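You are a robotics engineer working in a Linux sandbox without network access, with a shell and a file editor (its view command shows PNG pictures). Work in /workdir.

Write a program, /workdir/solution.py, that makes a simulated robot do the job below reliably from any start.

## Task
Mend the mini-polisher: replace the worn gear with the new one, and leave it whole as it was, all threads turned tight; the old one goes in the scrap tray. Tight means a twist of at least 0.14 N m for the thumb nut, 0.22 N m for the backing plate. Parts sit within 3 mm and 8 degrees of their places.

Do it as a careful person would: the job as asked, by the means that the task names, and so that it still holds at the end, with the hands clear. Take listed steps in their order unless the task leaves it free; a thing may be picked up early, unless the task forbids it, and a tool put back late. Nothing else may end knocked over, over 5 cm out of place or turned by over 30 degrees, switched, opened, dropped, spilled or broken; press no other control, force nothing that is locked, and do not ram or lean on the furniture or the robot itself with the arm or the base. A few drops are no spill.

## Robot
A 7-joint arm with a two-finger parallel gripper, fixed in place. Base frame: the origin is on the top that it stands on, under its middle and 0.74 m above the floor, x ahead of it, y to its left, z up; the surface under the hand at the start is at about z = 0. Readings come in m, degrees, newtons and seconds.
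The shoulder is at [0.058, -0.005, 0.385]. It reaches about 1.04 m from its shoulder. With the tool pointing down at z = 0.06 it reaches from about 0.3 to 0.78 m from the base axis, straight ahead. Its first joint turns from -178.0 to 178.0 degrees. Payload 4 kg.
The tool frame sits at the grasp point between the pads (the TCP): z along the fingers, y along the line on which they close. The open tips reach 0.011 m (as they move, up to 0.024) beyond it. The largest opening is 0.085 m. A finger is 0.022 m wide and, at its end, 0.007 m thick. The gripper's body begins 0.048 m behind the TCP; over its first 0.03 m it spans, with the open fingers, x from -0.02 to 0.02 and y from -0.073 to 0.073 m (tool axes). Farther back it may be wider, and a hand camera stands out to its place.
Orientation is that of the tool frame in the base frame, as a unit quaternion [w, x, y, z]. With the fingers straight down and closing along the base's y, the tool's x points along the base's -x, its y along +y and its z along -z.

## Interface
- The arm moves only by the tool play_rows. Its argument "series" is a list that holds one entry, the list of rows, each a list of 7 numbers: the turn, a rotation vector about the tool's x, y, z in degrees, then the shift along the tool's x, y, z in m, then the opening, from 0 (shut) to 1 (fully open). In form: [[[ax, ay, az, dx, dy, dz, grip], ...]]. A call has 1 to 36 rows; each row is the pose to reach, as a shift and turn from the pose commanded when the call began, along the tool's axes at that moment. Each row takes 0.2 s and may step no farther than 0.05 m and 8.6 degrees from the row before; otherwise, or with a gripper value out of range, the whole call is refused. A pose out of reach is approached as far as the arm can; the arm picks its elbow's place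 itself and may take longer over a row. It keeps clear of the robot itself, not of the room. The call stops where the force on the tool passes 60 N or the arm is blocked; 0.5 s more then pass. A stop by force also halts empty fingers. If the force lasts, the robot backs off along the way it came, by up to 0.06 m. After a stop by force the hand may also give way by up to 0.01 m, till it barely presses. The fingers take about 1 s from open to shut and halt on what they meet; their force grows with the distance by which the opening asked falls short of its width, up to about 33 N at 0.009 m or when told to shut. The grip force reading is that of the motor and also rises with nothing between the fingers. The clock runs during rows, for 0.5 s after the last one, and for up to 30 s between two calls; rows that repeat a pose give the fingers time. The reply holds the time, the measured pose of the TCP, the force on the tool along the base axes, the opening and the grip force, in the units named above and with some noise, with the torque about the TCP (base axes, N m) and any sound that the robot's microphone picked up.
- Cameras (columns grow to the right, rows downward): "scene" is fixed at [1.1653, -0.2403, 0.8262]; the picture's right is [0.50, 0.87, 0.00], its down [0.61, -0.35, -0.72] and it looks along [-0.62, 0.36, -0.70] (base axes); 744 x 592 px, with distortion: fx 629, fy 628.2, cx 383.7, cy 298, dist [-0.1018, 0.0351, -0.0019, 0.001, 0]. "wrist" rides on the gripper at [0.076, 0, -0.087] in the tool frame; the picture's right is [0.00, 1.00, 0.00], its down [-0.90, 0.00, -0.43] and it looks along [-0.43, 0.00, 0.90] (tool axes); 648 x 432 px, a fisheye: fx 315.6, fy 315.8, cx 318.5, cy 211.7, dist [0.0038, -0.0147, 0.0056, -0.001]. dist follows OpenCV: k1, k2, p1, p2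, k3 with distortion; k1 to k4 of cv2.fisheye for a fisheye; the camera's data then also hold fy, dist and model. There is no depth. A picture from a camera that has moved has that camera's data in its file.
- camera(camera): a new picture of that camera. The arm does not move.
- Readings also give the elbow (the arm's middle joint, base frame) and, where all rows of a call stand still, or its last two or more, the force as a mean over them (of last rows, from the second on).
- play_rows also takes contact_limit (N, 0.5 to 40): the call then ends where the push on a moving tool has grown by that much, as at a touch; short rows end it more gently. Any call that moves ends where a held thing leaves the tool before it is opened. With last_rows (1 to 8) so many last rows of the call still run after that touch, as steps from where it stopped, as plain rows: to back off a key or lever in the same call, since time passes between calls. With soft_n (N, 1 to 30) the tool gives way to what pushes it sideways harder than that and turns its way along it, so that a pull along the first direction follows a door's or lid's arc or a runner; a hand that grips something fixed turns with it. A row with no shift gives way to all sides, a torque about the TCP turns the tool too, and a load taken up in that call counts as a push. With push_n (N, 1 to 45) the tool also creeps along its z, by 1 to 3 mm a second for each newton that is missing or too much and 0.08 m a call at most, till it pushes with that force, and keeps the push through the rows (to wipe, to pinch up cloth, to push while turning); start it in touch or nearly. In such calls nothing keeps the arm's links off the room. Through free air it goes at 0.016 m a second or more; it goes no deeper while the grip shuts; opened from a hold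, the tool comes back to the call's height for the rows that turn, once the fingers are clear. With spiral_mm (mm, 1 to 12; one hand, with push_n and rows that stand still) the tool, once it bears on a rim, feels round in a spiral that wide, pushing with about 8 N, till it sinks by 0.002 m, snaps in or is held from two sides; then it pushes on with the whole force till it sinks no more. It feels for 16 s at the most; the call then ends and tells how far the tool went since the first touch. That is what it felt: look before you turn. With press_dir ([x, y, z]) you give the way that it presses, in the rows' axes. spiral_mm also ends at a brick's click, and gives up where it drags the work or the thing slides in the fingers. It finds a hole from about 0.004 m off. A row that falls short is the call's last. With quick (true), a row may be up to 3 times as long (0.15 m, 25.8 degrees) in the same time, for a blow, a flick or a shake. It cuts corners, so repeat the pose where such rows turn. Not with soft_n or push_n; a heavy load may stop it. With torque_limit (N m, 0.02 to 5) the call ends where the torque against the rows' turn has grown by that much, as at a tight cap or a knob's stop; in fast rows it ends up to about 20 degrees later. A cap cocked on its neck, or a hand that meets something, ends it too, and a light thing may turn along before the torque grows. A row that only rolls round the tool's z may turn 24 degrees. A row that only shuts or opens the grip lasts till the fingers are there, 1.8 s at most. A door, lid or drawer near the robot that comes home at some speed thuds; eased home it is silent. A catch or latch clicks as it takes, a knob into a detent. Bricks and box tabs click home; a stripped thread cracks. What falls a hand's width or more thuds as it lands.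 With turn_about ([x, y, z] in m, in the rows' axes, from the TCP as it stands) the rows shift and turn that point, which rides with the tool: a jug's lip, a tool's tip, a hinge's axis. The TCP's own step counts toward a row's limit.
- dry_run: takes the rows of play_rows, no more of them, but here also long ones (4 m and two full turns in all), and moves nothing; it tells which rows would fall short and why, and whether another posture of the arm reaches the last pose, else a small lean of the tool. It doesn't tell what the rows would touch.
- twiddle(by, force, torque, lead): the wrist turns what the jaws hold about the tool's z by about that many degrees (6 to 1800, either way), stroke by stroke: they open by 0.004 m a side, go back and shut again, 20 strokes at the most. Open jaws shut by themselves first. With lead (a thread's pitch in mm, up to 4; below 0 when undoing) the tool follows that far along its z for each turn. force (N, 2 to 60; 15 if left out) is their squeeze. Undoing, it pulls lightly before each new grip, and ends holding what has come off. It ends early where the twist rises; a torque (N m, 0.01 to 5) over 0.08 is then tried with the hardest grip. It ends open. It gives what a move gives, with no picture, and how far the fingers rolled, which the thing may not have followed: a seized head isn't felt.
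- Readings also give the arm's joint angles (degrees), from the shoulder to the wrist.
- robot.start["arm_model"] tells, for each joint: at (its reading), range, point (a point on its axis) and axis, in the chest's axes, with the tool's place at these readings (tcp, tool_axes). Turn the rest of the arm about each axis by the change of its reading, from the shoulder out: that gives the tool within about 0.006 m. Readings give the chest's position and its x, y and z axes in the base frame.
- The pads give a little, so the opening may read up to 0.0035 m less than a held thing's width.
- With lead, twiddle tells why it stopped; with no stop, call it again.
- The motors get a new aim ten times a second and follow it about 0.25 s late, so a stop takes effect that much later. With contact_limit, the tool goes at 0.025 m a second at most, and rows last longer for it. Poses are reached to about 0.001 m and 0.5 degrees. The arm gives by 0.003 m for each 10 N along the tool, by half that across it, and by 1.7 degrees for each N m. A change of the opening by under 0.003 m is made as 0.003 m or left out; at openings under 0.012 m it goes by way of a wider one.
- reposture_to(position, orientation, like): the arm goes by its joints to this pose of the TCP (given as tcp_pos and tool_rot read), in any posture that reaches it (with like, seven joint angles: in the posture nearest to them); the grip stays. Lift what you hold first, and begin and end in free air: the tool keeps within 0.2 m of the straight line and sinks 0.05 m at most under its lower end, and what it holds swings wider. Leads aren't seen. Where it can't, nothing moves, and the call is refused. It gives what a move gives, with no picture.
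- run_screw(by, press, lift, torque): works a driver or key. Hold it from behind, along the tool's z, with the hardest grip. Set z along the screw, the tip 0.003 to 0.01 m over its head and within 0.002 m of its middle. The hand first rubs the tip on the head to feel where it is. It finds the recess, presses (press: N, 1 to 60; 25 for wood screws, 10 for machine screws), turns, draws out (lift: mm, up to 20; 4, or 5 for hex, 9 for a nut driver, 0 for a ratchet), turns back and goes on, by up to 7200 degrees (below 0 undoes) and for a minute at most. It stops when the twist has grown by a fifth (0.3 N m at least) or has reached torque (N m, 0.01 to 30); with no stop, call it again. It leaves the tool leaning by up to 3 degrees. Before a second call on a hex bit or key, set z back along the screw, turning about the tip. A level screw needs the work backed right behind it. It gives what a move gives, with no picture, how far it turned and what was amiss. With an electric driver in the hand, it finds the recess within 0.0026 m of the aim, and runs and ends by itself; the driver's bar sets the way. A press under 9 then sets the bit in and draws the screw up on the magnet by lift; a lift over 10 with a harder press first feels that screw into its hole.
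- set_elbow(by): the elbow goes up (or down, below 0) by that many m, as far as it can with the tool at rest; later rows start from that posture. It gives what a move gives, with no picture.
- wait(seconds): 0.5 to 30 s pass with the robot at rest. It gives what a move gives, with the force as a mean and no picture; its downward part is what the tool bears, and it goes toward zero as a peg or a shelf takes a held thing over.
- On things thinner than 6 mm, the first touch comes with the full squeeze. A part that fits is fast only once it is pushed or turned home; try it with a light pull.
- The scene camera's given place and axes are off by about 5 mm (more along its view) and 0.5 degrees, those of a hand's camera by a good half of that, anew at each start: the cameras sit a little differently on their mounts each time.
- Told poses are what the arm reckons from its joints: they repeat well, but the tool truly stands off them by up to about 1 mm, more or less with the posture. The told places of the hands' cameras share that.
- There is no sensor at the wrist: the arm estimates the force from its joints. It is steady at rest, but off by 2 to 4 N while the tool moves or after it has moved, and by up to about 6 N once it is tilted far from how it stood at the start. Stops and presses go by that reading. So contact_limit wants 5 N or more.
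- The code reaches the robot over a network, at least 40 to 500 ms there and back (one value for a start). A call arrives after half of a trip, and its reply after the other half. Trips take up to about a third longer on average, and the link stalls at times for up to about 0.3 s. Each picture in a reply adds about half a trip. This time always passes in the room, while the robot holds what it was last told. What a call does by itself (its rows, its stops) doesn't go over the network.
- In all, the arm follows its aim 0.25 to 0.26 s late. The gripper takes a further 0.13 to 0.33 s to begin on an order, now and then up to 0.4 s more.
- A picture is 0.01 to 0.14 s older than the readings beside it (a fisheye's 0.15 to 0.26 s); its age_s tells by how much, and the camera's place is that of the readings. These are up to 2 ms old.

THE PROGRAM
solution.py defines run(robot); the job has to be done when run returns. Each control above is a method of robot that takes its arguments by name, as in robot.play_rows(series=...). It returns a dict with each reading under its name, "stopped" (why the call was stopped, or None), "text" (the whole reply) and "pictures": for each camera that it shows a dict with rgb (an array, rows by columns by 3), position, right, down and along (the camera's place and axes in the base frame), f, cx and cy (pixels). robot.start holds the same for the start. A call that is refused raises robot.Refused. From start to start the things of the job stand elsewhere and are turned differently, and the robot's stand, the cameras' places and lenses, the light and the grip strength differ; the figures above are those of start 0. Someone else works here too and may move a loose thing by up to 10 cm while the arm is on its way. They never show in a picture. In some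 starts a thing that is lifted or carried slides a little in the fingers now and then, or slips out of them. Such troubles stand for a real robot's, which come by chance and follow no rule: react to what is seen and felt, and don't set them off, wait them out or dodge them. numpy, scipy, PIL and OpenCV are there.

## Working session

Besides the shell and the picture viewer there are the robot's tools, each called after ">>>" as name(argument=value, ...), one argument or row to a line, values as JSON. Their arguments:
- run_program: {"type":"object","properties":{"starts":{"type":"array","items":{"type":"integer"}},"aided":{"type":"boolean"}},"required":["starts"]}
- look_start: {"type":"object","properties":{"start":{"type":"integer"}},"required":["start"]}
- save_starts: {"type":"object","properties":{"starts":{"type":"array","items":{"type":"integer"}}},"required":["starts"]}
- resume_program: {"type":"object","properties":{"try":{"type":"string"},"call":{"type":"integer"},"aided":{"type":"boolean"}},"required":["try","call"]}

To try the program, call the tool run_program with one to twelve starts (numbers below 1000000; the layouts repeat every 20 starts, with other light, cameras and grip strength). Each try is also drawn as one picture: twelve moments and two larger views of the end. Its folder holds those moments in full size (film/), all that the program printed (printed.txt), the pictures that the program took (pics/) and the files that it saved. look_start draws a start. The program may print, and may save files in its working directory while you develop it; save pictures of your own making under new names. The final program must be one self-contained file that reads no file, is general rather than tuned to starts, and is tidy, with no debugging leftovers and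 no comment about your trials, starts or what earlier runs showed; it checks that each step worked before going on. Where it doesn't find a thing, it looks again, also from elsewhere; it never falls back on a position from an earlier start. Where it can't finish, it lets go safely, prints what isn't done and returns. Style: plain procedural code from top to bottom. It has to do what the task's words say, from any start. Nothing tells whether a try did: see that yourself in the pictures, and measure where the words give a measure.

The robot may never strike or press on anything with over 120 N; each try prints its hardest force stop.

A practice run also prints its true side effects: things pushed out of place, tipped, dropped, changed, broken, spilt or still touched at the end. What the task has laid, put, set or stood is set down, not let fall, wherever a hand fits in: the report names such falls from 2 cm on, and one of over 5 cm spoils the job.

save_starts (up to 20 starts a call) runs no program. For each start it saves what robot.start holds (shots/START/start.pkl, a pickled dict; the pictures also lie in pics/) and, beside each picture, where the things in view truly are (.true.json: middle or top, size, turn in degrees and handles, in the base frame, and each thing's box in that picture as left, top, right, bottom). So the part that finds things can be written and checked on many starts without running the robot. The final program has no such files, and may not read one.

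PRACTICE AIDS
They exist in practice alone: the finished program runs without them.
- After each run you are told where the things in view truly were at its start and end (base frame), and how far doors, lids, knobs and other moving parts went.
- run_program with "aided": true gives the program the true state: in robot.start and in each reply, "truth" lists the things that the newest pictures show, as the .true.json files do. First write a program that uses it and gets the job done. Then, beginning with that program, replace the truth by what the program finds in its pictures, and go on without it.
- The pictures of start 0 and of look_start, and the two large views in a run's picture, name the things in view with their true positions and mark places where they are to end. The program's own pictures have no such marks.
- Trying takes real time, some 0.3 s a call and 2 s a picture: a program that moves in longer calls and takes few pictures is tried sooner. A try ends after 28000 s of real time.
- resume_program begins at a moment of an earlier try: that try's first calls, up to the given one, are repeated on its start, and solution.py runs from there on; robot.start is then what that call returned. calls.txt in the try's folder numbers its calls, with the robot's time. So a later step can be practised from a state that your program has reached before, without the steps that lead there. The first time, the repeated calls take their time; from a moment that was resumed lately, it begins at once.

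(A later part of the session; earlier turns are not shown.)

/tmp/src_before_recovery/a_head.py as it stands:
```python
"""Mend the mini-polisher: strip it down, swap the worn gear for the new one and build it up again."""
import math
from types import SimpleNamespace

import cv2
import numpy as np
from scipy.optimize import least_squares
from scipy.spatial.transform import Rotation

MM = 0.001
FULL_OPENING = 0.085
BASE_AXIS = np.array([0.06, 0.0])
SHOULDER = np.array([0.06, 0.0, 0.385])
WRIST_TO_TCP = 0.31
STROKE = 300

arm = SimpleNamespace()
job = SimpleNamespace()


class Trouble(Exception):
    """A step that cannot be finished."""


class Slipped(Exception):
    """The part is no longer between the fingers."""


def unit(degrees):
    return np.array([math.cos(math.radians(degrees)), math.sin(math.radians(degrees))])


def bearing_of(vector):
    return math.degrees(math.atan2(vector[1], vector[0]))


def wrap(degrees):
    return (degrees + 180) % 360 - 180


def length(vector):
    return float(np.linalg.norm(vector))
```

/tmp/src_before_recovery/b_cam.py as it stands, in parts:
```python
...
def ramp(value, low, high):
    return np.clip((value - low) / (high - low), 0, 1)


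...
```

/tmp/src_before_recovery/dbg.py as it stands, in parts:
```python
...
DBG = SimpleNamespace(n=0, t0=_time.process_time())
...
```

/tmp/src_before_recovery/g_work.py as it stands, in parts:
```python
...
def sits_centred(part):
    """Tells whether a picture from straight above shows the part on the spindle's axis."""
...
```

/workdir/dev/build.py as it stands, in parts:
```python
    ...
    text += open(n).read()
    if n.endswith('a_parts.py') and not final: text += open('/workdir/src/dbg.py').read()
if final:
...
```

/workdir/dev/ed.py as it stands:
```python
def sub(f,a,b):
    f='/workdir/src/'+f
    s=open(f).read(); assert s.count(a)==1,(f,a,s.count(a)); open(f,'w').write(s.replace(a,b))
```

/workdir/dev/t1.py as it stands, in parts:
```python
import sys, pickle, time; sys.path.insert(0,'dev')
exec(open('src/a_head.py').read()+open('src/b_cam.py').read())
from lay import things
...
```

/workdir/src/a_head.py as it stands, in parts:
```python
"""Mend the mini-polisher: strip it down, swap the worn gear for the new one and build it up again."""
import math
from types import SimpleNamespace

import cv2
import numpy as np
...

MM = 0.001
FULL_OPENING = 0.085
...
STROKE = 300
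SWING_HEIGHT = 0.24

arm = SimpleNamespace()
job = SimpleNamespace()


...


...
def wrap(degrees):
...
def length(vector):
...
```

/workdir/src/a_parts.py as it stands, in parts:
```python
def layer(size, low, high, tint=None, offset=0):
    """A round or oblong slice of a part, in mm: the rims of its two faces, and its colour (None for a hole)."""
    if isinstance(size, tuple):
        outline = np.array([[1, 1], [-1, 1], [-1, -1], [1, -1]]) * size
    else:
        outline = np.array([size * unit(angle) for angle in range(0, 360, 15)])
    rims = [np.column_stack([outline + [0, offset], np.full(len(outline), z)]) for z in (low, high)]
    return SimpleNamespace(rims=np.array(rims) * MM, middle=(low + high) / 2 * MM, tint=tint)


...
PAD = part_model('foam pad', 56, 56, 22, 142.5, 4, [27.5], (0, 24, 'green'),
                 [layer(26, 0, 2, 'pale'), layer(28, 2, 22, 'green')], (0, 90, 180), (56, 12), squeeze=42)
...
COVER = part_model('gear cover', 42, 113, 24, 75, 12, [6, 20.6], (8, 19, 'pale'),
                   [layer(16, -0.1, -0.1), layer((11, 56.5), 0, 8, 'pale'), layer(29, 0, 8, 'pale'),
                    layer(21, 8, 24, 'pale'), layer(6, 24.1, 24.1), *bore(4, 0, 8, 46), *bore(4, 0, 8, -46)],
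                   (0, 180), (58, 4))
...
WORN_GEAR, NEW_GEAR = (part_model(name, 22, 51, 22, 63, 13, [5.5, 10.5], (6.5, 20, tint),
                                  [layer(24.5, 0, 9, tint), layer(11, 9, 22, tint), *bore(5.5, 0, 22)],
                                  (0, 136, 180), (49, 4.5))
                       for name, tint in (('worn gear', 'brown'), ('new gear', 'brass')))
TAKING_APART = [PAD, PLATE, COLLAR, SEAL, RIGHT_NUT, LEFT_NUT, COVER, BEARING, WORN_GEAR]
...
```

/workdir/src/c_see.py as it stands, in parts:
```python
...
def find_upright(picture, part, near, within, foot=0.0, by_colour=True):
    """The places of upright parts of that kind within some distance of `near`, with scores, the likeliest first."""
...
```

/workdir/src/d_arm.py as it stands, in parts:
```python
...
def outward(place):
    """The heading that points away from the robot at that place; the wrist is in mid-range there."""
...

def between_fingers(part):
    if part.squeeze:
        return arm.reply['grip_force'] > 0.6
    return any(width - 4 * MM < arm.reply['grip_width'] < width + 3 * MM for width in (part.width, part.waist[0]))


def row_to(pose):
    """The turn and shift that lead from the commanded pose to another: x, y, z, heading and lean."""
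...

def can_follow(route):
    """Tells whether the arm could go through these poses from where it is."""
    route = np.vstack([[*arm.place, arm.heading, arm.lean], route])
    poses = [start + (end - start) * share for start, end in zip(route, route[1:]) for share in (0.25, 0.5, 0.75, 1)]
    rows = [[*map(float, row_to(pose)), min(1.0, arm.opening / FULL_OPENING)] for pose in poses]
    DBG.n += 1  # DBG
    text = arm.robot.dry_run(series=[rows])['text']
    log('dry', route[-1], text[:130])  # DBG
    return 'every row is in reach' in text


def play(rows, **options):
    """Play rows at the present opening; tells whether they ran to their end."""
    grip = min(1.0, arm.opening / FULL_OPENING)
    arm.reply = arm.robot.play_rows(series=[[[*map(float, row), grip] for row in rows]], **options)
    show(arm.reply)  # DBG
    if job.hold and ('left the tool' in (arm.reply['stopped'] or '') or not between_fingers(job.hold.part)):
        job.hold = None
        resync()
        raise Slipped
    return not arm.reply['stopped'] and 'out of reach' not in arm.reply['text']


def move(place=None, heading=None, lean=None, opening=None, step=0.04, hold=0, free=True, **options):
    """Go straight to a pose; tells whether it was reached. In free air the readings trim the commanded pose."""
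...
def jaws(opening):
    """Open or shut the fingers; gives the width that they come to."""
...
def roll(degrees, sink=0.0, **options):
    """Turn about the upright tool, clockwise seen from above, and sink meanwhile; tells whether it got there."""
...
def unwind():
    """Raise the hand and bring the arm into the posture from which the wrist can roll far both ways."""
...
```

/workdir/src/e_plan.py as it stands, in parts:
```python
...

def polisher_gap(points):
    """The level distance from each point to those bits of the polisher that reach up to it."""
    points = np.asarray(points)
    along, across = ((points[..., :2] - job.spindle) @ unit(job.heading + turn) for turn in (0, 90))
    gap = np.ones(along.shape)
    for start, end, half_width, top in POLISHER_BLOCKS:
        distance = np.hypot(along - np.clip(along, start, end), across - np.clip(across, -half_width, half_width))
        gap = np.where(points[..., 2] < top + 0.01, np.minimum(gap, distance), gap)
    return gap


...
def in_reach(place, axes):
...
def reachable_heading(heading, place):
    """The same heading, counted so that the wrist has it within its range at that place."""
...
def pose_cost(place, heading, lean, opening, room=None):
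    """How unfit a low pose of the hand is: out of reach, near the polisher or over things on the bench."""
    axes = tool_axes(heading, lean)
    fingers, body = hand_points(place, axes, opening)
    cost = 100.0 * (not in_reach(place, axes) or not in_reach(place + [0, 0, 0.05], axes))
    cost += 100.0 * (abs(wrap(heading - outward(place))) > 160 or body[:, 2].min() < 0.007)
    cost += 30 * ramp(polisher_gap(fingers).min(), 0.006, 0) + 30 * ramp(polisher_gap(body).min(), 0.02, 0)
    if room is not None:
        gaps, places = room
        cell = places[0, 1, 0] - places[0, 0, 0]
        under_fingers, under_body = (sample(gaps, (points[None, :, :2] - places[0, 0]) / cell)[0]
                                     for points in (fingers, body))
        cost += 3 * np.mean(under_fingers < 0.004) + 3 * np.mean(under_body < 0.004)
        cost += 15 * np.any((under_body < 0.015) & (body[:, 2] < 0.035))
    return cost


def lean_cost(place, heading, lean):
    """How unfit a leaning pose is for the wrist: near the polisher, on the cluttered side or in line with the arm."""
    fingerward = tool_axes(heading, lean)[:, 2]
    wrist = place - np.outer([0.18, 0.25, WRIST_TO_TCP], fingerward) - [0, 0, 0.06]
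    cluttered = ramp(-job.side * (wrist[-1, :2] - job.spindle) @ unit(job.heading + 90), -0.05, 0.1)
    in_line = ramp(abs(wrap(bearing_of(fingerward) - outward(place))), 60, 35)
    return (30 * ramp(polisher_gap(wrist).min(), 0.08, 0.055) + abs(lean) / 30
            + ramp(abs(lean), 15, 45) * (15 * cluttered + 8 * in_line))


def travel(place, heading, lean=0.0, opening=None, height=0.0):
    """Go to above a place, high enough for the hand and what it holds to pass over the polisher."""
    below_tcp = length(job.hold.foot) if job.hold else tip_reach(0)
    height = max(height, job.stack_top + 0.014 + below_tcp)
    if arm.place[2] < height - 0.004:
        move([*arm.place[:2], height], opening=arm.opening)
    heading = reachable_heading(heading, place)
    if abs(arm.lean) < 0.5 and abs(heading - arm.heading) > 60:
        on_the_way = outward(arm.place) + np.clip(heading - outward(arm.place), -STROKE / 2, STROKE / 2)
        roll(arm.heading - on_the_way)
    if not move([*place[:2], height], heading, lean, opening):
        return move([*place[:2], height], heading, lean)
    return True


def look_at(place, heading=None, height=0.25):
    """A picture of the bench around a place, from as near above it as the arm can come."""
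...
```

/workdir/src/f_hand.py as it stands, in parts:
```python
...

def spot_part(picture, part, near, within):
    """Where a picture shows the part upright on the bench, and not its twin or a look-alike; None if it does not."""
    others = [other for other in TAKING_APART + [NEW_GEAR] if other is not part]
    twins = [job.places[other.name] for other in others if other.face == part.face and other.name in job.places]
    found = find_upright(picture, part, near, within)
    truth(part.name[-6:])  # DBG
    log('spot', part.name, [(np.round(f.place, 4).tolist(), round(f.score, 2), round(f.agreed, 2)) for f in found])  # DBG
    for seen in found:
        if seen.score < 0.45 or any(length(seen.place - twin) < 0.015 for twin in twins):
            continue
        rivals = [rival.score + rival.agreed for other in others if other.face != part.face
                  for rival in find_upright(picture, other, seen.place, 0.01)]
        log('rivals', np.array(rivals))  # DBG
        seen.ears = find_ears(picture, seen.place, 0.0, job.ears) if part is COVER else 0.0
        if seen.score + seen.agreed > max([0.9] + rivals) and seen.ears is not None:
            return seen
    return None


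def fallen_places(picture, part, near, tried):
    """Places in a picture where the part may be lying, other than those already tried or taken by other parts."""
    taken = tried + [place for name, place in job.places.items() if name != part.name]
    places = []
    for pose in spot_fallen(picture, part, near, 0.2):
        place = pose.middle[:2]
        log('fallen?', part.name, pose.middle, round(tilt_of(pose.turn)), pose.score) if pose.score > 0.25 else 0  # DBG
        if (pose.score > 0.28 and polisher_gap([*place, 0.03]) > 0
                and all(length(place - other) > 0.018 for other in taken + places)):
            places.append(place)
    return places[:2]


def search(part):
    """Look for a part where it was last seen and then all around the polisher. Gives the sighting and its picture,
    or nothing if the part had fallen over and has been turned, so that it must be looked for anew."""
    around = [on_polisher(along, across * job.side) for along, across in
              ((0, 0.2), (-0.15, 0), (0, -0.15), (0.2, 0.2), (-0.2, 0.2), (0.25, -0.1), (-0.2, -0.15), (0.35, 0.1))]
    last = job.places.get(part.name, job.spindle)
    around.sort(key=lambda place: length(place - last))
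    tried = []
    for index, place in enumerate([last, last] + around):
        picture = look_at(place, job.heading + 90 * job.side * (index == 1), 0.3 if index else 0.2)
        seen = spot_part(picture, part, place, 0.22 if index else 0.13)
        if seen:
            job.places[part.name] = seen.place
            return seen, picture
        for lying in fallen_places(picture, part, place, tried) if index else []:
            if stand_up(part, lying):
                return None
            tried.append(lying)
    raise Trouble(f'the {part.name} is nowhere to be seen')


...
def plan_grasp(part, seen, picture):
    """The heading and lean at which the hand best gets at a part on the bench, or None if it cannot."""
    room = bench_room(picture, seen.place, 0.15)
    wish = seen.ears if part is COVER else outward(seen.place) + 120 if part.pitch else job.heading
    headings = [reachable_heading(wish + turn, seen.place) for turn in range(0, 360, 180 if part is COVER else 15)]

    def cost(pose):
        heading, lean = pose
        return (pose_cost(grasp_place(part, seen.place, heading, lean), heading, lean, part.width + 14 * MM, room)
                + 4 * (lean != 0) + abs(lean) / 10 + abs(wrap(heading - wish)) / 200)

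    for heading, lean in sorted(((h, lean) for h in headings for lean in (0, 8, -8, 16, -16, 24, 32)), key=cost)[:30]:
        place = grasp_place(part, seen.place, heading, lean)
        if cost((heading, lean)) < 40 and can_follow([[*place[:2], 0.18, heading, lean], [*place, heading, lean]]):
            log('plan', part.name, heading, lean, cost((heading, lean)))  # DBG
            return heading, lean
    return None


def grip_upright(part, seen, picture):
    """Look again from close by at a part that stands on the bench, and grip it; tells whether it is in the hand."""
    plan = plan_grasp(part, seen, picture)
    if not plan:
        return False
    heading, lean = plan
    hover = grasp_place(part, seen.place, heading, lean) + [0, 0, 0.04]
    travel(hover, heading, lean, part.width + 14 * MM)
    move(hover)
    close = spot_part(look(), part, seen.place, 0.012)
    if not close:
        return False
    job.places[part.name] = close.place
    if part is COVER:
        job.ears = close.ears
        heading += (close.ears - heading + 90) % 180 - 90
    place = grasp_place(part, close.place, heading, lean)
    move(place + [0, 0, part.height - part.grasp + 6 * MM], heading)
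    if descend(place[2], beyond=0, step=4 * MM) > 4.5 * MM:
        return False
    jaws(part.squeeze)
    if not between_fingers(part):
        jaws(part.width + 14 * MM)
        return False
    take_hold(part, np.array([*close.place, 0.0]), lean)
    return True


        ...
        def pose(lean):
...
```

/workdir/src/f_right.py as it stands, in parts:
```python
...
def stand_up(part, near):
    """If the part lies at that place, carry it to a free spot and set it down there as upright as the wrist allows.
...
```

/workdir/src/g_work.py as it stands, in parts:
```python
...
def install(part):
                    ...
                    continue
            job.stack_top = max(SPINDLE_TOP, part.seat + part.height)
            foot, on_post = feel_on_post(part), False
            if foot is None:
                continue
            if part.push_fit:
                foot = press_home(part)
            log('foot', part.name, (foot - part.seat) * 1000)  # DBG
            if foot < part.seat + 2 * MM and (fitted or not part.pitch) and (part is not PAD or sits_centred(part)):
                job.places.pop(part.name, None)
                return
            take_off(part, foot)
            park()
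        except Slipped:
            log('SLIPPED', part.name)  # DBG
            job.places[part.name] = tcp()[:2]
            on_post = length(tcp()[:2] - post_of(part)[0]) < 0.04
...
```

View /tmp/m.png

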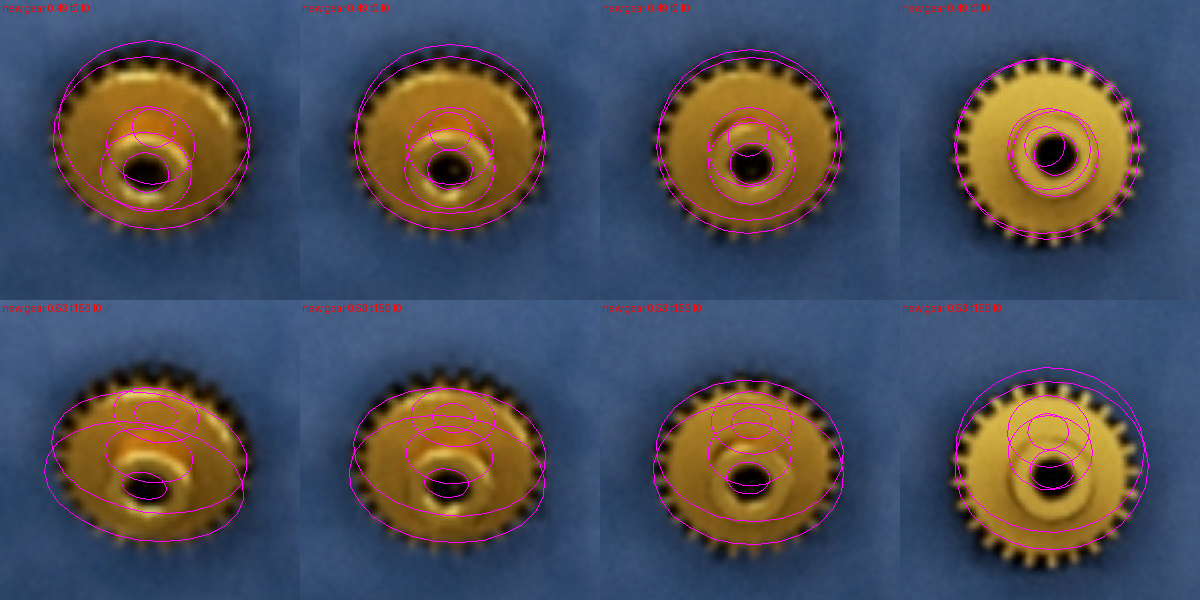

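```bash
cd /workdir; sed -n 170,280p runs/033_start9/log.txt | cut -c1-200 | awk '/^dry/{c++; if(c>6 && c%12) next} {print}' | head -50
```

```text
#143 move<travel<look_at t 213.4 p [0.4591, -0.0124, 0.3] a 0.2 F [2.2, 0.1, -2.2] Tz -0.07 w 0.0145 gf 0.1 J [6, 11, 6] 
#145 PIC 0145_look_at wrist
#146 move<travel<look_at t 216.2 p [0.5802, -0.0397, 0.2691] a 0.2 F [-0.2, -0.9, -1.2] Tz -0.02 w 0.014 gf 0.1 J [3, 12, 11] 
#148 PIC 0148_look_at wrist
#149 jaws<stand_up<search t 219.3 p [0.5803, -0.0393, 0.2697] a 0.2 F [-0.29, -0.89, -1.05] Tz -0.06 w 0.07 gf 0.0 J [3, 12, 11] 
dry [ 5.137e-01 -2.170e-02  2.480e-02 -1.200e+02 -5.000e+01] every row is in reach
RIGHT pose [ 5.137e-01 -2.170e-02  2.480e-02 -1.200e+02 -5.000e+01] cost 19.4487
#151 move<<genexpr><swing_down t 220.3 p [0.5805, -0.0391, 0.2405] a 0.2 F [1.2, -1.4, 0.2] Tz -0.01 w 0.07 gf 0.2 J [2, 12, 12] 
#152 move<<genexpr><swing_down t 221.1 p [0.5803, -0.0393, 0.2403] a 0.2 F [1.2, -1.4, 0.2] Tz -0.01 w 0.07 gf 0.0 J [2, 12, 12] 
#153 move<<genexpr><swing_down t 225.7 p [0.5136, -0.0223, 0.2395] a -120.2 F [1.7, 0.1, -0.5] Tz -0.01 w 0.07 gf 0.1 J [1, 29, -60] 
#154 move<<genexpr><swing_down t 227.1 p [0.5136, -0.0211, 0.2407] a -120.0 F [0.8, -1.1, -2.5] Tz -0.06 w 0.07 gf 0.1 J [-21, 19, -29] 
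#155 move<<genexpr><swing_down t 228.7 p [0.5142, -0.0218, 0.0647] a -119.9 F [0.9, -1.3, -2.4] Tz 0.08 w 0.07 gf 0.0 J [-24, 13, -6] 
#156 move<descend<swing_down t 232.1 p [0.5137, -0.0217, 0.0251] a -120.0 F [1.4, 1.1, -2.4] Tz 0.02 w 0.07 gf 0.0 J [-25, 12, -2] 
#157 jaws<stand_up<search t 233.7 p [0.5137, -0.0219, 0.0259] a -120.0 F [1.05, 0.81, -1.18] Tz 0.02 w 0.0432 gf 3.8 J [-25, 12, -2] 
dry [ 6.08600e-01 -9.30000e-03  3.35000e-02  9.09211e+01  6.30000e+01] would fall short: row 12, 13, 14, 15, 16, 17, 18, 19, 20, 21, 22, 23, 24 (row 12: joint 7 at its end (1 is at the shoulder); shor
dry [ 6.03900e-01 -8.70000e-03  3.35000e-02  7.59211e+01  6.30000e+01] would fall short: row 12, 13, 14, 15, 16, 17, 18, 19, 20, 21, 22, 23, 24 (row 12: joint 7 at its end (1 is at the shoulder); shor
dry [ 5.99500e-01 -7.00000e-03  3.35000e-02  6.09211e+01  6.30000e+01] would fall short: row 12, 13, 14, 15, 16, 17, 18, 19, 20, 21, 22, 23, 24 (row 12: joint 7 at its end (1 is at the shoulder); shor
dry [ 6.08600e-01 -9.00000e-03  3.46000e-02  9.09211e+01  6.00000e+01] would fall short: row 12, 13, 14, 15, 16, 17, 18, 19, 20, 21, 22, 23, 24 (row 12: joint 7 at its end (1 is at the shoulder); shor
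dry [ 6.132000e-01 -8.300000e-03  3.460000e-02  1.059211e+02  6.000000e+01] would fall short: row 12, 13, 14, 15, 16, 17, 18, 19, 20, 21, 22, 23, 24 (row 12: joint 6, 7 at its end (1 is at the shoulde
dry [ 5.99800e-01 -6.50000e-03  3.55000e-02  6.09211e+01  5.70000e+01] would fall short: row 12, 13, 14, 15, 16, 17, 18, 19, 20, 21, 22, 23, 24 (row 12: joint 7 at its end (1 is at the shoulder); shor
dry [ 6.00300e-01 -5.40000e-03  3.77000e-02  6.09211e+01  4.80000e+01] would fall short: row 12, 13, 14, 15, 16, 17, 18, 19, 20, 21, 22, 23, 24 (row 12: joint 7 at its end (1 is at the shoulder); shor
dry [ 6.132000e-01 -8.300000e-03  3.460000e-02  1.059211e+02  6.000000e+01] would fall short: row 12, 13, 14, 15, 16, 17, 18, 19, 20, 21, 22, 23, 24 (row 12: joint 6, 7 at its end (1 is at the shoulde
dry [ 6.129000e-01 -7.300000e-03  3.710000e-02  1.059211e+02  5.100000e+01] would fall short: row 12, 13, 14, 15, 16, 17, 18, 19, 20, 21, 22, 23, 24 (row 12: joint 6, 7 at its end (1 is at the shoulde
dry [ 6.125000e-01 -5.900000e-03  3.870000e-02  1.059211e+02  4.200000e+01] would fall short: row 12, 13, 14, 15, 16, 17, 18, 19, 20, 21, 22, 23, 24 (row 12: joint 6, 7 at its end (1 is at the shoulde
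dry [ 5.99800e-01 -6.50000e-03  3.55000e-02  6.09211e+01  5.70000e+01] would fall short: row 12, 13, 14, 15, 16, 17, 18, 19, 20, 21, 22, 23, 24 (row 12: joint 7 at its end (1 is at the shoulder); shor
dry [ 6.00300e-01 -5.40000e-03  3.77000e-02  6.09211e+01  4.80000e+01] would fall short: row 12, 13, 14, 15, 16, 17, 18, 19, 20, 21, 22, 23, 24 (row 12: joint 7 at its end (1 is at the shoulder); shor
TROUBLE the foam pad cannot be stood up
#248 jaws t 244.8 p [0.5133, -0.0218, 0.0246] a -120.0 F [1.28, 0.55, -1.99] Tz 0.06 w 0.0848 gf 0.0 J [-25, 12, -2] 
#249 move<unwind t 246.8 p [0.5131, -0.021, 0.2409] a -120.0 F [0.3, 0.2, -2.9] Tz -0.05 w 0.0848 gf 0.1 J [-21, 19, -29] 
#250 move<unwind t 248.8 p [0.4794, -0.0202, 0.4507] a -120.4 F [1.2, -0.2, -1.1] Tz 0.01 w 0.0848 gf 0.0 J [37, 57, -101] 
#251  t 254.6 p [0.4793, -0.0199, 0.4496] a -2.9 F [0.6, 0.3, -0.5] Tz -0.06 w 0.0848 gf 0.1 J [-6, -4, -1] 
[-5.8, 15.0, -3.8, 80.9, 0.9, 84.3, -0.8]
===== backing plate
```

```bash
cd /workdir; n=$(grep -n "TROUBLE the right" runs/033_start6/log.txt | cut -d: -f1); sed -n "$((n-110)),$((n+3))p" runs/033_start6/log.txt | cut -c1-200 | awk '/^dry/{c++; if(c>6 && c%12) next} {print}' | tail -40; grep -n -B3 -A2 -E "force passed|60 N|blocked" runs/033_start6/log.txt | cut -c1-200 | head -40
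```

```text
dry [-9.920000e-02 -4.883000e-01  3.340000e-02 -2.267318e+02 -5.400000e+01] every row is in reach
RIGHT pose [-9.920000e-02 -4.883000e-01  3.340000e-02 -2.267318e+02 -5.400000e+01] cost 7.1654
#840 move<<genexpr><swing_down t 1268.9 p [-0.0986, -0.4875, 0.2401] a 133.4 F [0.5, -0.8, 0.9] Tz -0.12 w 0.0211 gf 41.2 J [-130, 11, -34] 
    | stops so far: 2, the hardest at 60 N
#841 move<<genexpr><swing_down t 1270.5 p [-0.0987, -0.4885, 0.24] a 133.3 F [-0.5, -1.4, 0.2] Tz 0.05 w 0.0211 gf 41.1 J [-106, 24, -68] 
    | stops so far: 2, the hardest at 60 N
#842 move<<genexpr><swing_down t 1271.3 p [-0.0989, -0.4883, 0.2402] a 133.3 F [-1.23, -1.14, 0.67] Tz 0.07 w 0.0211 gf 40.6 J [-106, 24, -68] 
    | stops so far: 2, the hardest at 60 N
#843 move<<genexpr><swing_down t 1272.9 p [-0.0991, -0.4885, 0.2398] a 133.5 F [-0.8, 0.5, 2.2] Tz 0.04 w 0.0211 gf 41.0 J [-130, 11, -34] 
    | stops so far: 2, the hardest at 60 N
#844 move<<genexpr><swing_down t 1274.5 p [-0.0991, -0.4887, 0.0731] a 133.2 F [-0.6, 0.5, 3.5] Tz 0.11 w 0.0211 gf 40.8 J [-133, 7, -15] 
    | stops so far: 2, the hardest at 60 N
#845 move<descend<swing_down t 1278.0 p [-0.099, -0.4881, 0.0399] a 133.2 F [0.1, 0.5, 3.5] Tz 0.11 w 0.0211 gf 40.5 J [-133, 7, -12] stopped in row 14: the force on the tool changed by as much as was
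    | stops so far: 2, the hardest at 60 N
#846 move<descend<swing_down t 1279.2 p [-0.099, -0.4883, 0.0398] a 133.3 F [0.3, 1.53, 7.12] Tz 0.11 w 0.0211 gf 40.6 J [-133, 7, -12] 
    | stops so far: 2, the hardest at 60 N
#847 move<descend<swing_down t 1280.1 p [-0.0989, -0.4883, 0.0399] a 133.2 F [0.3, 0.0, 3.3] Tz 0.09 w 0.0211 gf 41.3 J [-133, 7, -12] 
    | stops so far: 2, the hardest at 60 N
dry [-9.920000e-02 -4.883000e-01  3.340000e-02 -2.267318e+02 -5.400000e+01] every row is in reach
RIGHT pose [-9.920000e-02 -4.883000e-01  3.340000e-02 -2.267318e+02 -5.400000e+01] cost 7.1654
#849 move<<genexpr><swing_down t 1282.6 p [-0.0985, -0.4883, 0.2404] a 133.4 F [0.7, -0.2, 1.4] Tz -0.2 w 0.0211 gf 40.7 J [-129, 12, -34] 
    | stops so far: 2, the hardest at 60 N
#850 move<<genexpr><swing_down t 1284.0 p [-0.0995, -0.4894, 0.24] a 133.1 F [0.8, -1.0, -0.2] Tz -0.01 w 0.0211 gf 40.5 J [-107, 24, -69] 
    | stops so far: 2, the hardest at 60 N
#851 move<<genexpr><swing_down t 1284.8 p [-0.0991, -0.4889, 0.2395] a 133.1 F [0.56, -0.56, -0.02] Tz -0.02 w 0.0211 gf 40.6 J [-107, 24, -69] 
    | stops so far: 2, the hardest at 60 N
#852 move<<genexpr><swing_down t 1286.5 p [-0.0993, -0.4886, 0.2396] a 133.4 F [0.5, -0.5, 1.9] Tz -0.07 w 0.0211 gf 40.9 J [-130, 10, -34] 
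    | stops so far: 2, the hardest at 60 N
#853 move<<genexpr><swing_down t 1288.1 p [-0.1002, -0.4886, 0.0728] a 133.5 F [-1.0, -1.0, 1.2] Tz 0.29 w 0.0211 gf 40.9 J [-133, 7, -14] 
    | stops so far: 2, the hardest at 60 N
#854 move<descend<swing_down t 1291.6 p [-0.0987, -0.4889, 0.0397] a 133.4 F [0.2, 0.4, 3.1] Tz 0.14 w 0.0211 gf 40.7 J [-133, 6, -12] stopped in row 14: the force on the tool changed by as much as wa
    | stops so far: 2, the hardest at 60 N
#855 move<descend<swing_down t 1292.8 p [-0.0988, -0.4888, 0.0396] a 133.5 F [1.08, 0.41, 6.77] Tz 0.16 w 0.0211 gf 40.7 J [-133, 6, -12] 
    | stops so far: 2, the hardest at 60 N
#856 move<descend<swing_down t 1293.7 p [-0.0988, -0.4888, 0.0397] a 133.4 F [0.3, -0.3, 3.3] Tz 0.15 w 0.0211 gf 41.4 J [-133, 6, -12] 
    | stops so far: 2, the hardest at 60 N
TROUBLE the right thumb nut cannot be stood up
#857 jaws t 1295.5 p [-0.0988, -0.4887, 0.0395] a 133.4 F [0.23, -0.22, 2.77] Tz 0.16 w 0.0848 gf 0.0 J [-133, 6, -12] 
    | stops so far: 2, the hardest at 60 N
#858 move<unwind t 1297.4 p [-0.0983, -0.4887, 0.2399] a 133.4 F [0.5, -0.6, 2.9] Tz -0.05 w 0.0848 gf 0.1 J [-130, 11, -34] 
514-#452 move<<genexpr><swing_down t 656.9 p [-0.0896, -0.5009, 0.2401] a -90.0 F [-1.1, 0.2, -0.9] Tz -0.09 w 0.0637 gf 0.0 J [-104, 5, 20] 
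515-#453 move<<genexpr><swing_down t 660.0 p [0.1929, -0.3634, 0.2409] a -25.8 F [-2.8, 0.8, 0.1] Tz -0.27 w 0.0637 gf 0.0 J [-64, -8, 22] 
516-#454 move<<genexpr><swing_down t 660.9 p [0.1926, -0.3637, 0.2408] a -26.0 F [-3.0, 0.3, -1.9] Tz -0.24 w 0.0637 gf 0.1 J [-62, -7, 21] 
517:#455 move<<genexpr><swing_down t 662.7 p [0.1925, -0.3627, 0.0893] a -26.0 F [-2.1, -0.8, -2.0] Tz -0.28 w 0.0637 gf 0.0 J [-61, -5, 15] stopped in row 5: the force on the tool passed its limit at
518:    | stops so far: 1, the hardest at 60 N
519-#456 jaws<stand_up<search t 663.5 p [0.1928, -0.3627, 0.0896] a -26.1 F [-2.24, -0.09, -2.03] Tz -0.24 w 0.0637 gf 0.2 J [-61, -5, 15] 
520:    | stops so far: 1, the hardest at 60 N
521-#457 move<stand_up<search t 664.6 p [0.2152, -0.3742, 0.1336] a -26.2 F [-2.8, 0.6, -2.0] Tz -0.32 w 0.0637 gf 0.1 J [-60, -6, 17] 
522:    | stops so far: 1, the hardest at 60 N
523-#458 move<unwind<stand_up t 666.0 p [0.2158, -0.3752, 0.2409] a -26.0 F [-2.4, 0.3, -1.1] Tz -0.3 w 0.0637 gf 0.1 J [-60, -6, 21] 
524:    | stops so far: 1, the hardest at 60 N
525-#459 move<unwind<stand_up t 668.0 p [0.2214, -0.3893, 0.4511] a -25.9 F [-2.6, 0.7, -0.7] Tz -0.19 w 0.0637 gf 0.1 J [-75, -11, 39] 
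526:    | stops so far: 1, the hardest at 60 N
527-#460 stand_up<search<pick_up t 670.8 p [0.2206, -0.388, 0.4498] a -67.6 F [-2.8, -1.2, -1.2] Tz -0.1 w 0.0637 gf 0.1 J [-70, -3, -1] 
528:    | stops so far: 1, the hardest at 60 N
529-[-69.9, 15.0, -3.1, 81.0, 0.8, 84.2, -0.8]
530-#461 move<travel<look_at t 673.0 p [0.1823, -0.3282, 0.2] a -89.9 F [-1.9, -0.3, -0.4] Tz -0.04 w 0.0637 gf 0.0 J [-69, 1, -19] 
531:    | stops so far: 1, the hardest at 60 N
532-#463 PIC 0463_look_at wrist
533-   T backing plate [0.182, -0.358, 0.015] yaw 46.0 tilt 48 [-0.017, 0.047]
534-spot backing plate [([0.1887, -0.361], 0.57, 0.26)]
535-rivals []
536-#464 move<travel<look_at t 675.7 p [0.1823, -0.3287, 0.3008] a -89.8 F [-0.5, 0.9, -1.7] Tz -0.18 w 0.064 gf 0.2 J [-68, 2, -19] 
537:    | stops so far: 1, the hardest at 60 N
538-#465 roll<travel<look_at t 677.6 p [0.1822, -0.3286, 0.3002] a 180.0 F [-1.6, -0.5, -0.4] Tz -0.04 w 0.0637 gf 0.1 J [-18, 68, -82] 
539:    | stops so far: 1, the hardest at 60 N
540-#466 move<travel<look_at t 678.7 p [0.2119, -0.3591, 0.2996] a -179.8 F [-2.7, 0.1, 0.4] Tz -0.03 w 0.0637 gf 0.1 J [-22, 64, -83] 
541:    | stops so far: 1, the hardest at 60 N
542-#468 PIC 0468_look_at wrist
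543-   T backing plate [0.182, -0.358, 0.015] yaw 46.0 tilt 48 [-0.017, 0.047]
--
547-fallen? backing plate [ 0.1404 -0.2456  0.0115] 180 0.263
548-fallen? backing plate [ 0.1348 -0.24    0.0115] 180 0.2505
549-#469 roll<travel<look_at t 684.7 p [0.212, -0.3588, 0.3004] a -89.7 F [-3.1, -1.2, -1.2] Tz -0.15 w 0.0637 gf 0.0 J [-73, -7, -25] 
550:    | stops so far: 1, the hardest at 60 N
551-#470 move<travel<look_at t 686.5 p [0.072, -0.3598, 0.1899] a -90.0 F [-1.7, -0.7, 0.7] Tz -0.11 w 0.064 gf 0.1 J [-92, -4, -5] 
552:    | stops so far: 1, the hardest at 60 N
553-#472 PIC 0472_look_at wrist
554-#473 move<travel<look_at t 689.3 p [0.1833, -0.4097, 0.1894] a -90.0 F [-1.3, 0.5, -0.1] Tz -0.03 w 0.0637 gf 0.0 J [-75, -2, -18] 
555:    | stops so far: 1, the hardest at 60 N
```

```bash
cd /workdir; grep -B1 -h "out of reach" runs/02[127]*/log.txt | grep -E "^#" | awk '{print $2}' | sort | uniq -c; grep -h "out of reach" runs/02[127]*/log.txt | cut -c1-200 | head -8; grep -h -E "^in tray|^tray" runs/022*/log.txt | cut -c1-140 | head -24
```

```text
     18 move<descend<pick_up
      2 move<fling
     19 move<fling<remove
      2 move<pick_up<install
     15 move<pick_up<remove
      2 move<travel<look_at
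     16 move<travel<pick_up
      7 roll<travel<pick_up
     29 roll<unscrew<take_off
    | out of reach, approached as far as the arm can: row 1 (row 1: the arm would meet the robot's body; short by 0.025 m and 0.0 degrees)
    | out of reach, approached as far as the arm can: row 1 (row 1: the arm would meet the robot's body; short by 0.004 m and 0.0 degrees)
    | out of reach, approached as far as the arm can: row 1 (row 1: the arm would meet the robot's body; short by 0.025 m and 0.0 degrees)
    | out of reach, approached as far as the arm can: row 1 (row 1: the arm would meet the robot's body; short by 0.004 m and 0.0 degrees)
    | out of reach, approached as far as the arm can: row 9 (row 9: joint 4 at its end (1 is at the shoulder); short by 0.0 m and 7.0 degrees)
    | out of reach, approached as far as the arm can: row 8 (row 8: joint 4 at its end (1 is at the shoulder); short by 0.0 m and 5.0 degrees)
    | out of reach, approached as far as the arm can: row 8 (row 8: joint 4, 7 at its end (1 is at the shoulder); short by 0.001 m and 6.0 degrees)
    | out of reach, approached as far as the arm can: row 8 (row 8: joint 4 at its end (1 is at the shoulder); short by 0.0 m and 5.0 degrees)
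tray [0.8034 0.2438]
tray [0.7989 0.2588] [0.8034 0.2438] 12
tray [0.7989 0.2588] [0.7989 0.2588] 12
in tray [([0.788, 0.2547], 0.89, 0.91), ([0.7627, 0.3017], 0.32, 0.22)]
tray [0.7993 0.3507]
tray [0.7993 0.3597] [0.7993 0.3507] 18
in tray [([0.7879, 0.3565], 0.85, 0.82)]
tray [0.7566 0.3609]
tray [0.7491 0.3609] [0.7566 0.3609] 12
in tray [([0.7396, 0.357], 0.9, 0.95), ([0.7122, 0.3997], 0.35, 0.19)]
tray [0.7562 0.3576]
tray [0.8546 0.3679]
tray [0.799  0.1592]
tray [0.799  0.1607] [0.799  0.1592] 6
in tray [([0.79, 0.1588], 0.92, 0.89), ([0.7645, 0.2037], 0.32, 0.25)]
tray [ 0.7228 -0.4413]
tray [ 0.713 -0.418] [ 0.7228 -0.4413] 14
tray [ 0.7138 -0.4158] [ 0.713 -0.418] 10
in tray [([0.7047, -0.4098], 0.88, 0.94)]
tray [0.7787 0.3545]
tray [0.7502 0.3605] [0.7787 0.3545] 14
tray [0.7487 0.3605] [0.7502 0.3605] 10
in tray [([0.7393, 0.3552], 0.91, 0.86), ([0.7129, 0.4024], 0.37, 0.25)]
tray [0.8472 0.1529]
```

```bash
cd /workdir; grep -c "out of reach" runs/02[12]*/log.txt | grep -v ":0"; grep -B1 "out of reach" runs/02[12]*/log.txt | grep -E "unscrew|look_at|travel" | cut -c1-220 | head -20; grep -A1 -h "roll<unscrew" runs/02[127]*/log.txt | grep "out of reach" | cut -c1-180 | sort | uniq -c | sort -rn | head
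```

```text
runs/022_start12/log.txt:4
      9     | out of reach, approached as far as the arm can: row 11 (row 11: joint 7 at its end (1 is at the shoulder); short by 0.0 m and 21.0 degrees)
      3     | out of reach, approached as far as the arm can: row 11 (row 11: joint 6, 7 at its end (1 is at the shoulder); short by 0.001 m and 11.0 degrees)
      3     | out of reach, approached as far as the arm can: row 11 (row 11: joint 6, 7 at its end (1 is at the shoulder); short by 0.0 m and 17.0 degrees)
      2     | out of reach, approached as far as the arm can: row 11 (row 11: joint 7 at its end (1 is at the shoulder); short by 0.0 m and 13.0 degrees)
      2     | out of reach, approached as far as the arm can: row 11 (row 11: joint 7 at its end (1 is at the shoulder); short by 0.0 m and 12.0 degrees)
      2     | out of reach, approached as far as the arm can: row 11 (row 11: joint 6, 7 at its end (1 is at the shoulder); short by 0.001 m and 17.0 degrees)
      2     | out of reach, approached as far as the arm can: row 11 (row 11: joint 6, 7 at its end (1 is at the shoulder); short by 0.0 m and 11.0 degrees)
      1     | out of reach, approached as far as the arm can: row 11 (row 11: joint 7 at its end (1 is at the shoulder); short by 0.002 m and 21.0 degrees)
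      1     | out of reach, approached as far as the arm can: row 11 (row 11: joint 7 at its end (1 is at the shoulder); short by 0.001 m and 21.0 degrees)
      1     | out of reach, approached as far as the arm can: row 11 (row 11: joint 7 at its end (1 is at the shoulder); short by 0.0 m and 18.0 degrees)
```

```bash
cd /workdir; cp -r src /tmp/src_v2; cat > /tmp/e1.py <<'E'
exec(open('/workdir/dev/ed.py').read())
sub('d_arm.py', '''def between_fingers(part):
    if part.squeeze:
        return arm.reply['grip_force'] > 0.6
    return any(width - 4 * MM < arm.reply['grip_width'] < width + 3 * MM for width in (part.width, part.waist[0]))
''', '''def between_fingers(part, width=None):
    """Tells whether the fingers, closed on the part, have it; where a width is given, whether they have it there."""
    if part.squeeze:
        return arm.reply['grip_force'] > 0.6
    if width is None:
        return arm.reply['grip_width'] > 4 * MM
    return width - 4 * MM < arm.reply['grip_width'] < width + 3 * MM


def grip(part, width):
    """Close the fingers on a part; tells whether they have it where it is that wide."""
    jaws(part.squeeze)
    return between_fingers(part, width)
''')
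sub('d_arm.py', '''    grip = min(1.0, arm.opening / FULL_OPENING)
    arm.reply = arm.robot.play_rows(series=[[[*map(float, row), grip] for row in rows]], **options)''',
'''    arm.reply = arm.robot.play_rows(series=series_of(rows), **options)''')
sub('d_arm.py', '''    rows = [[*map(float, row_to(pose)), min(1.0, arm.opening / FULL_OPENING)] for pose in poses]
    DBG.n += 1  # DBG
    text = arm.robot.dry_run(series=[rows])['text']''', '''    DBG.n += 1  # DBG
    text = arm.robot.dry_run(series=series_of(map(row_to, poses)))['text']''')
sub('d_arm.py', '''def can_follow(route):''', '''def series_of(rows):
    return [[[*map(float, row), min(1.0, arm.opening / FULL_OPENING)] for row in rows]]


def can_follow(route):''')
sub('g_work.py', '''        jaws(0)
        if not between_fingers(part):
            raise Slipped
        rise''', '''        if not grip(part, part.width):
            raise Slipped
        rise''')
sub('g_work.py', '''    else:
        jaws(part.squeeze)
    if not between_fingers(part):
        jaws(part.width + 10 * MM)
        raise Slipped
''', '''    elif not grip(part, part.width):
        raise Slipped
''')
sub('g_work.py', '''            if foot < part.seat + 2 * MM and (fitted or not part.pitch) and (part is not PAD or sits_centred(part)):''',
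'''            in_order = fitted or not (part.pitch or part is COVER)
            if foot < part.seat + 2 * MM and in_order and (part is not PAD or sits_centred(part)):''')
sub('f_hand.py', '''    jaws(part.squeeze)
    if not between_fingers(part):
        jaws(part.width + 14 * MM)''', '''    if not grip(part, part.width):
        jaws(part.width + 14 * MM)''')
sub('f_hand.py', '''    """Where a picture shows the part upright on the bench, and not its twin or a look-alike; None if it does not."""
    others = [other for other in TAKING_APART + [NEW_GEAR] if other is not part]
    twins = [job.places[other.name] for other in others if other.face == part.face and other.name in job.places]
''', '''    """Where a picture shows the part upright on the bench, and not another one or a look-alike; None if it does not."""
    look_alikes = [other for other in TAKING_APART + [NEW_GEAR] if other.face != part.face and 2 * other.span > part.span]
''')
sub('f_hand.py', '''any(length(seen.place - twin) < 0.015 for twin in twins):
            continue
        rivals = [rival.score + rival.agreed for other in others if other.face != part.face
                  for rival in find_upright(picture, other, seen.place, 0.01)]''', '''is_taken(seen.place, part):
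            continue
        rivals = [rival.score + rival.agreed
                  for other in look_alikes for rival in find_upright(picture, other, seen.place, 0.01)]''')
sub('f_hand.py', '''def spot_part(picture''', '''def is_taken(place, part):
    """Tells whether some part other than this one is known to be at that place."""
    return any(length(place - other) < 0.016 for name, other in job.places.items() if name != part.name)


def spot_part(picture''')
sub('f_hand.py', '''    taken = tried + [place for name, place in job.places.items() if name != part.name]
''', '')
sub('f_hand.py', '''        if (pose.score > 0.28 and polisher_gap([*place, 0.03]) > 0
                and all(length(place - other) > 0.018 for other in taken + places)):''', '''        if (pose.score > 0.28 and polisher_gap([*place, 0.03]) > 0 and not is_taken(place, part)
                and all(length(place - other) > 0.018 for other in tried + places)):''')
sub('f_hand.py', '''        if seen:
            job.places[part.name] = seen.place
            return seen, picture
        for lying in fallen_places(picture, part, place, tried) if index else []:
            if stand_up(part, lying):
                return None
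            tried.append(lying)
''', '''        for lying in fallen_places(picture, part, place, tried) if index and not seen else []:
            picture = look_at(lying, height=0.2)
            seen = spot_part(picture, part, lying, 0.03)
            if seen:
                break
            if stand_up(part, lying):
                return None
            tried.append(lying)
        if seen:
            job.places[part.name] = seen.place
            return seen, picture
''')
sub('f_hand.py', "if cost((heading, lean)) < 40 and", "if cost((heading, lean)) < UNFIT / 2 and")
sub('a_head.py', 'SWING_HEIGHT = 0.24\n', 'SWING_HEIGHT = 0.24\nUNFIT = 100.0\n')
sub('e_plan.py', '''def polisher_gap(points):
    """The level distance from each point to those bits of the polisher that reach up to it."""''', '''def polisher_gap(points, headroom=0.01):
    """The level distance from each point to those bits of the polisher that reach up to it, or nearly."""''')
sub('e_plan.py', "points[..., 2] < top + 0.01", "points[..., 2] < top + headroom")
sub('e_plan.py', '''    cost = 100.0 * (not in_reach(place, axes) or not in_reach(place + [0, 0, 0.05], axes))
    cost += 100.0 * (abs(wrap(heading - outward(place))) > 160 or body[:, 2].min() < 0.007)
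    cost += 30 * ramp(polisher_gap(fingers).min(), 0.006, 0) + 30 * ramp(polisher_gap(body).min(), 0.02, 0)
''', '''    finger_gap, body_gap = polisher_gap(fingers, 0.0).min(), polisher_gap(body).min()
    if (not in_reach(place, axes) or not in_reach(place + [0, 0, 0.05], axes) or min(finger_gap, body_gap) <= 0
            or abs(wrap(heading - outward(place))) > 160 or body[:, 2].min() < 0.007):
        return UNFIT
    cost = 15 * ramp(finger_gap, 0.006, 0) + 25 * ramp(body_gap, 0.02, 0)
''')
sub('e_plan.py', '''    return (30 * ramp(polisher_gap(wrist).min(), 0.08, 0.055) + abs(lean) / 30''', '''    return (UNFIT * ramp(polisher_gap(wrist).min(), 0.07, 0.045) + abs(lean) / 30''')
sub('e_plan.py', '''    if arm.place[2] < height - 0.004:
        move([*arm.place[:2], height], opening=arm.opening)
    heading = reachable_heading(heading, place)
    if abs(arm.lean) < 0.5 and abs(heading - arm.heading) > 60:
        on_the_way = outward(arm.place) + np.clip(heading - outward(arm.place), -STROKE / 2, STROKE / 2)
        roll(arm.heading - on_the_way)
    if not move([*place[:2], height], heading, lean, opening):
        return move([*place[:2], height], heading, lean)
    return True
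''', '''    heading = reachable_heading(heading, place)
    if arm.place[2] < height - 0.004:
        move([*arm.place[:2], height])
    if abs(arm.lean) < 0.5 and abs(heading - arm.heading) > 60:
        on_the_way = outward(arm.place) + np.clip(heading - outward(arm.place), -STROKE / 2, STROKE / 2)
        roll(arm.heading - on_the_way)
    if not move([*place[:2], height], heading, lean, opening):
        unwind()
        move([*place[:2], height], heading, lean)
''')
sub('a_parts.py', '''    if isinstance(size, tuple):
        outline = np.array([[1, 1], [-1, 1], [-1, -1], [1, -1]]) * size''', '''    if isinstance(size, tuple):
        outline = np.array([[1, 1], [-1, 1], [-1, -1], [1, -1]]) * size''')
E
python3 /tmp/e1.py; cat dev/ed.py; grep -n "travel(" src/*.py | grep -E "if |return|= travel"
```

```text
def sub(f,a,b):
    f='/workdir/src/'+f
    s=open(f).read(); assert s.count(a)==1,(f,a,s.count(a)); open(f,'w').write(s.replace(a,b))
src/g_work.py:14:    travel(post, arm.heading if part.pitch else job.heading, opening=opening)
src/g_work.py:63:    travel(post, working_heading(part, post, True), opening=part.width + (14 if part.squeeze else 10) * MM)
```

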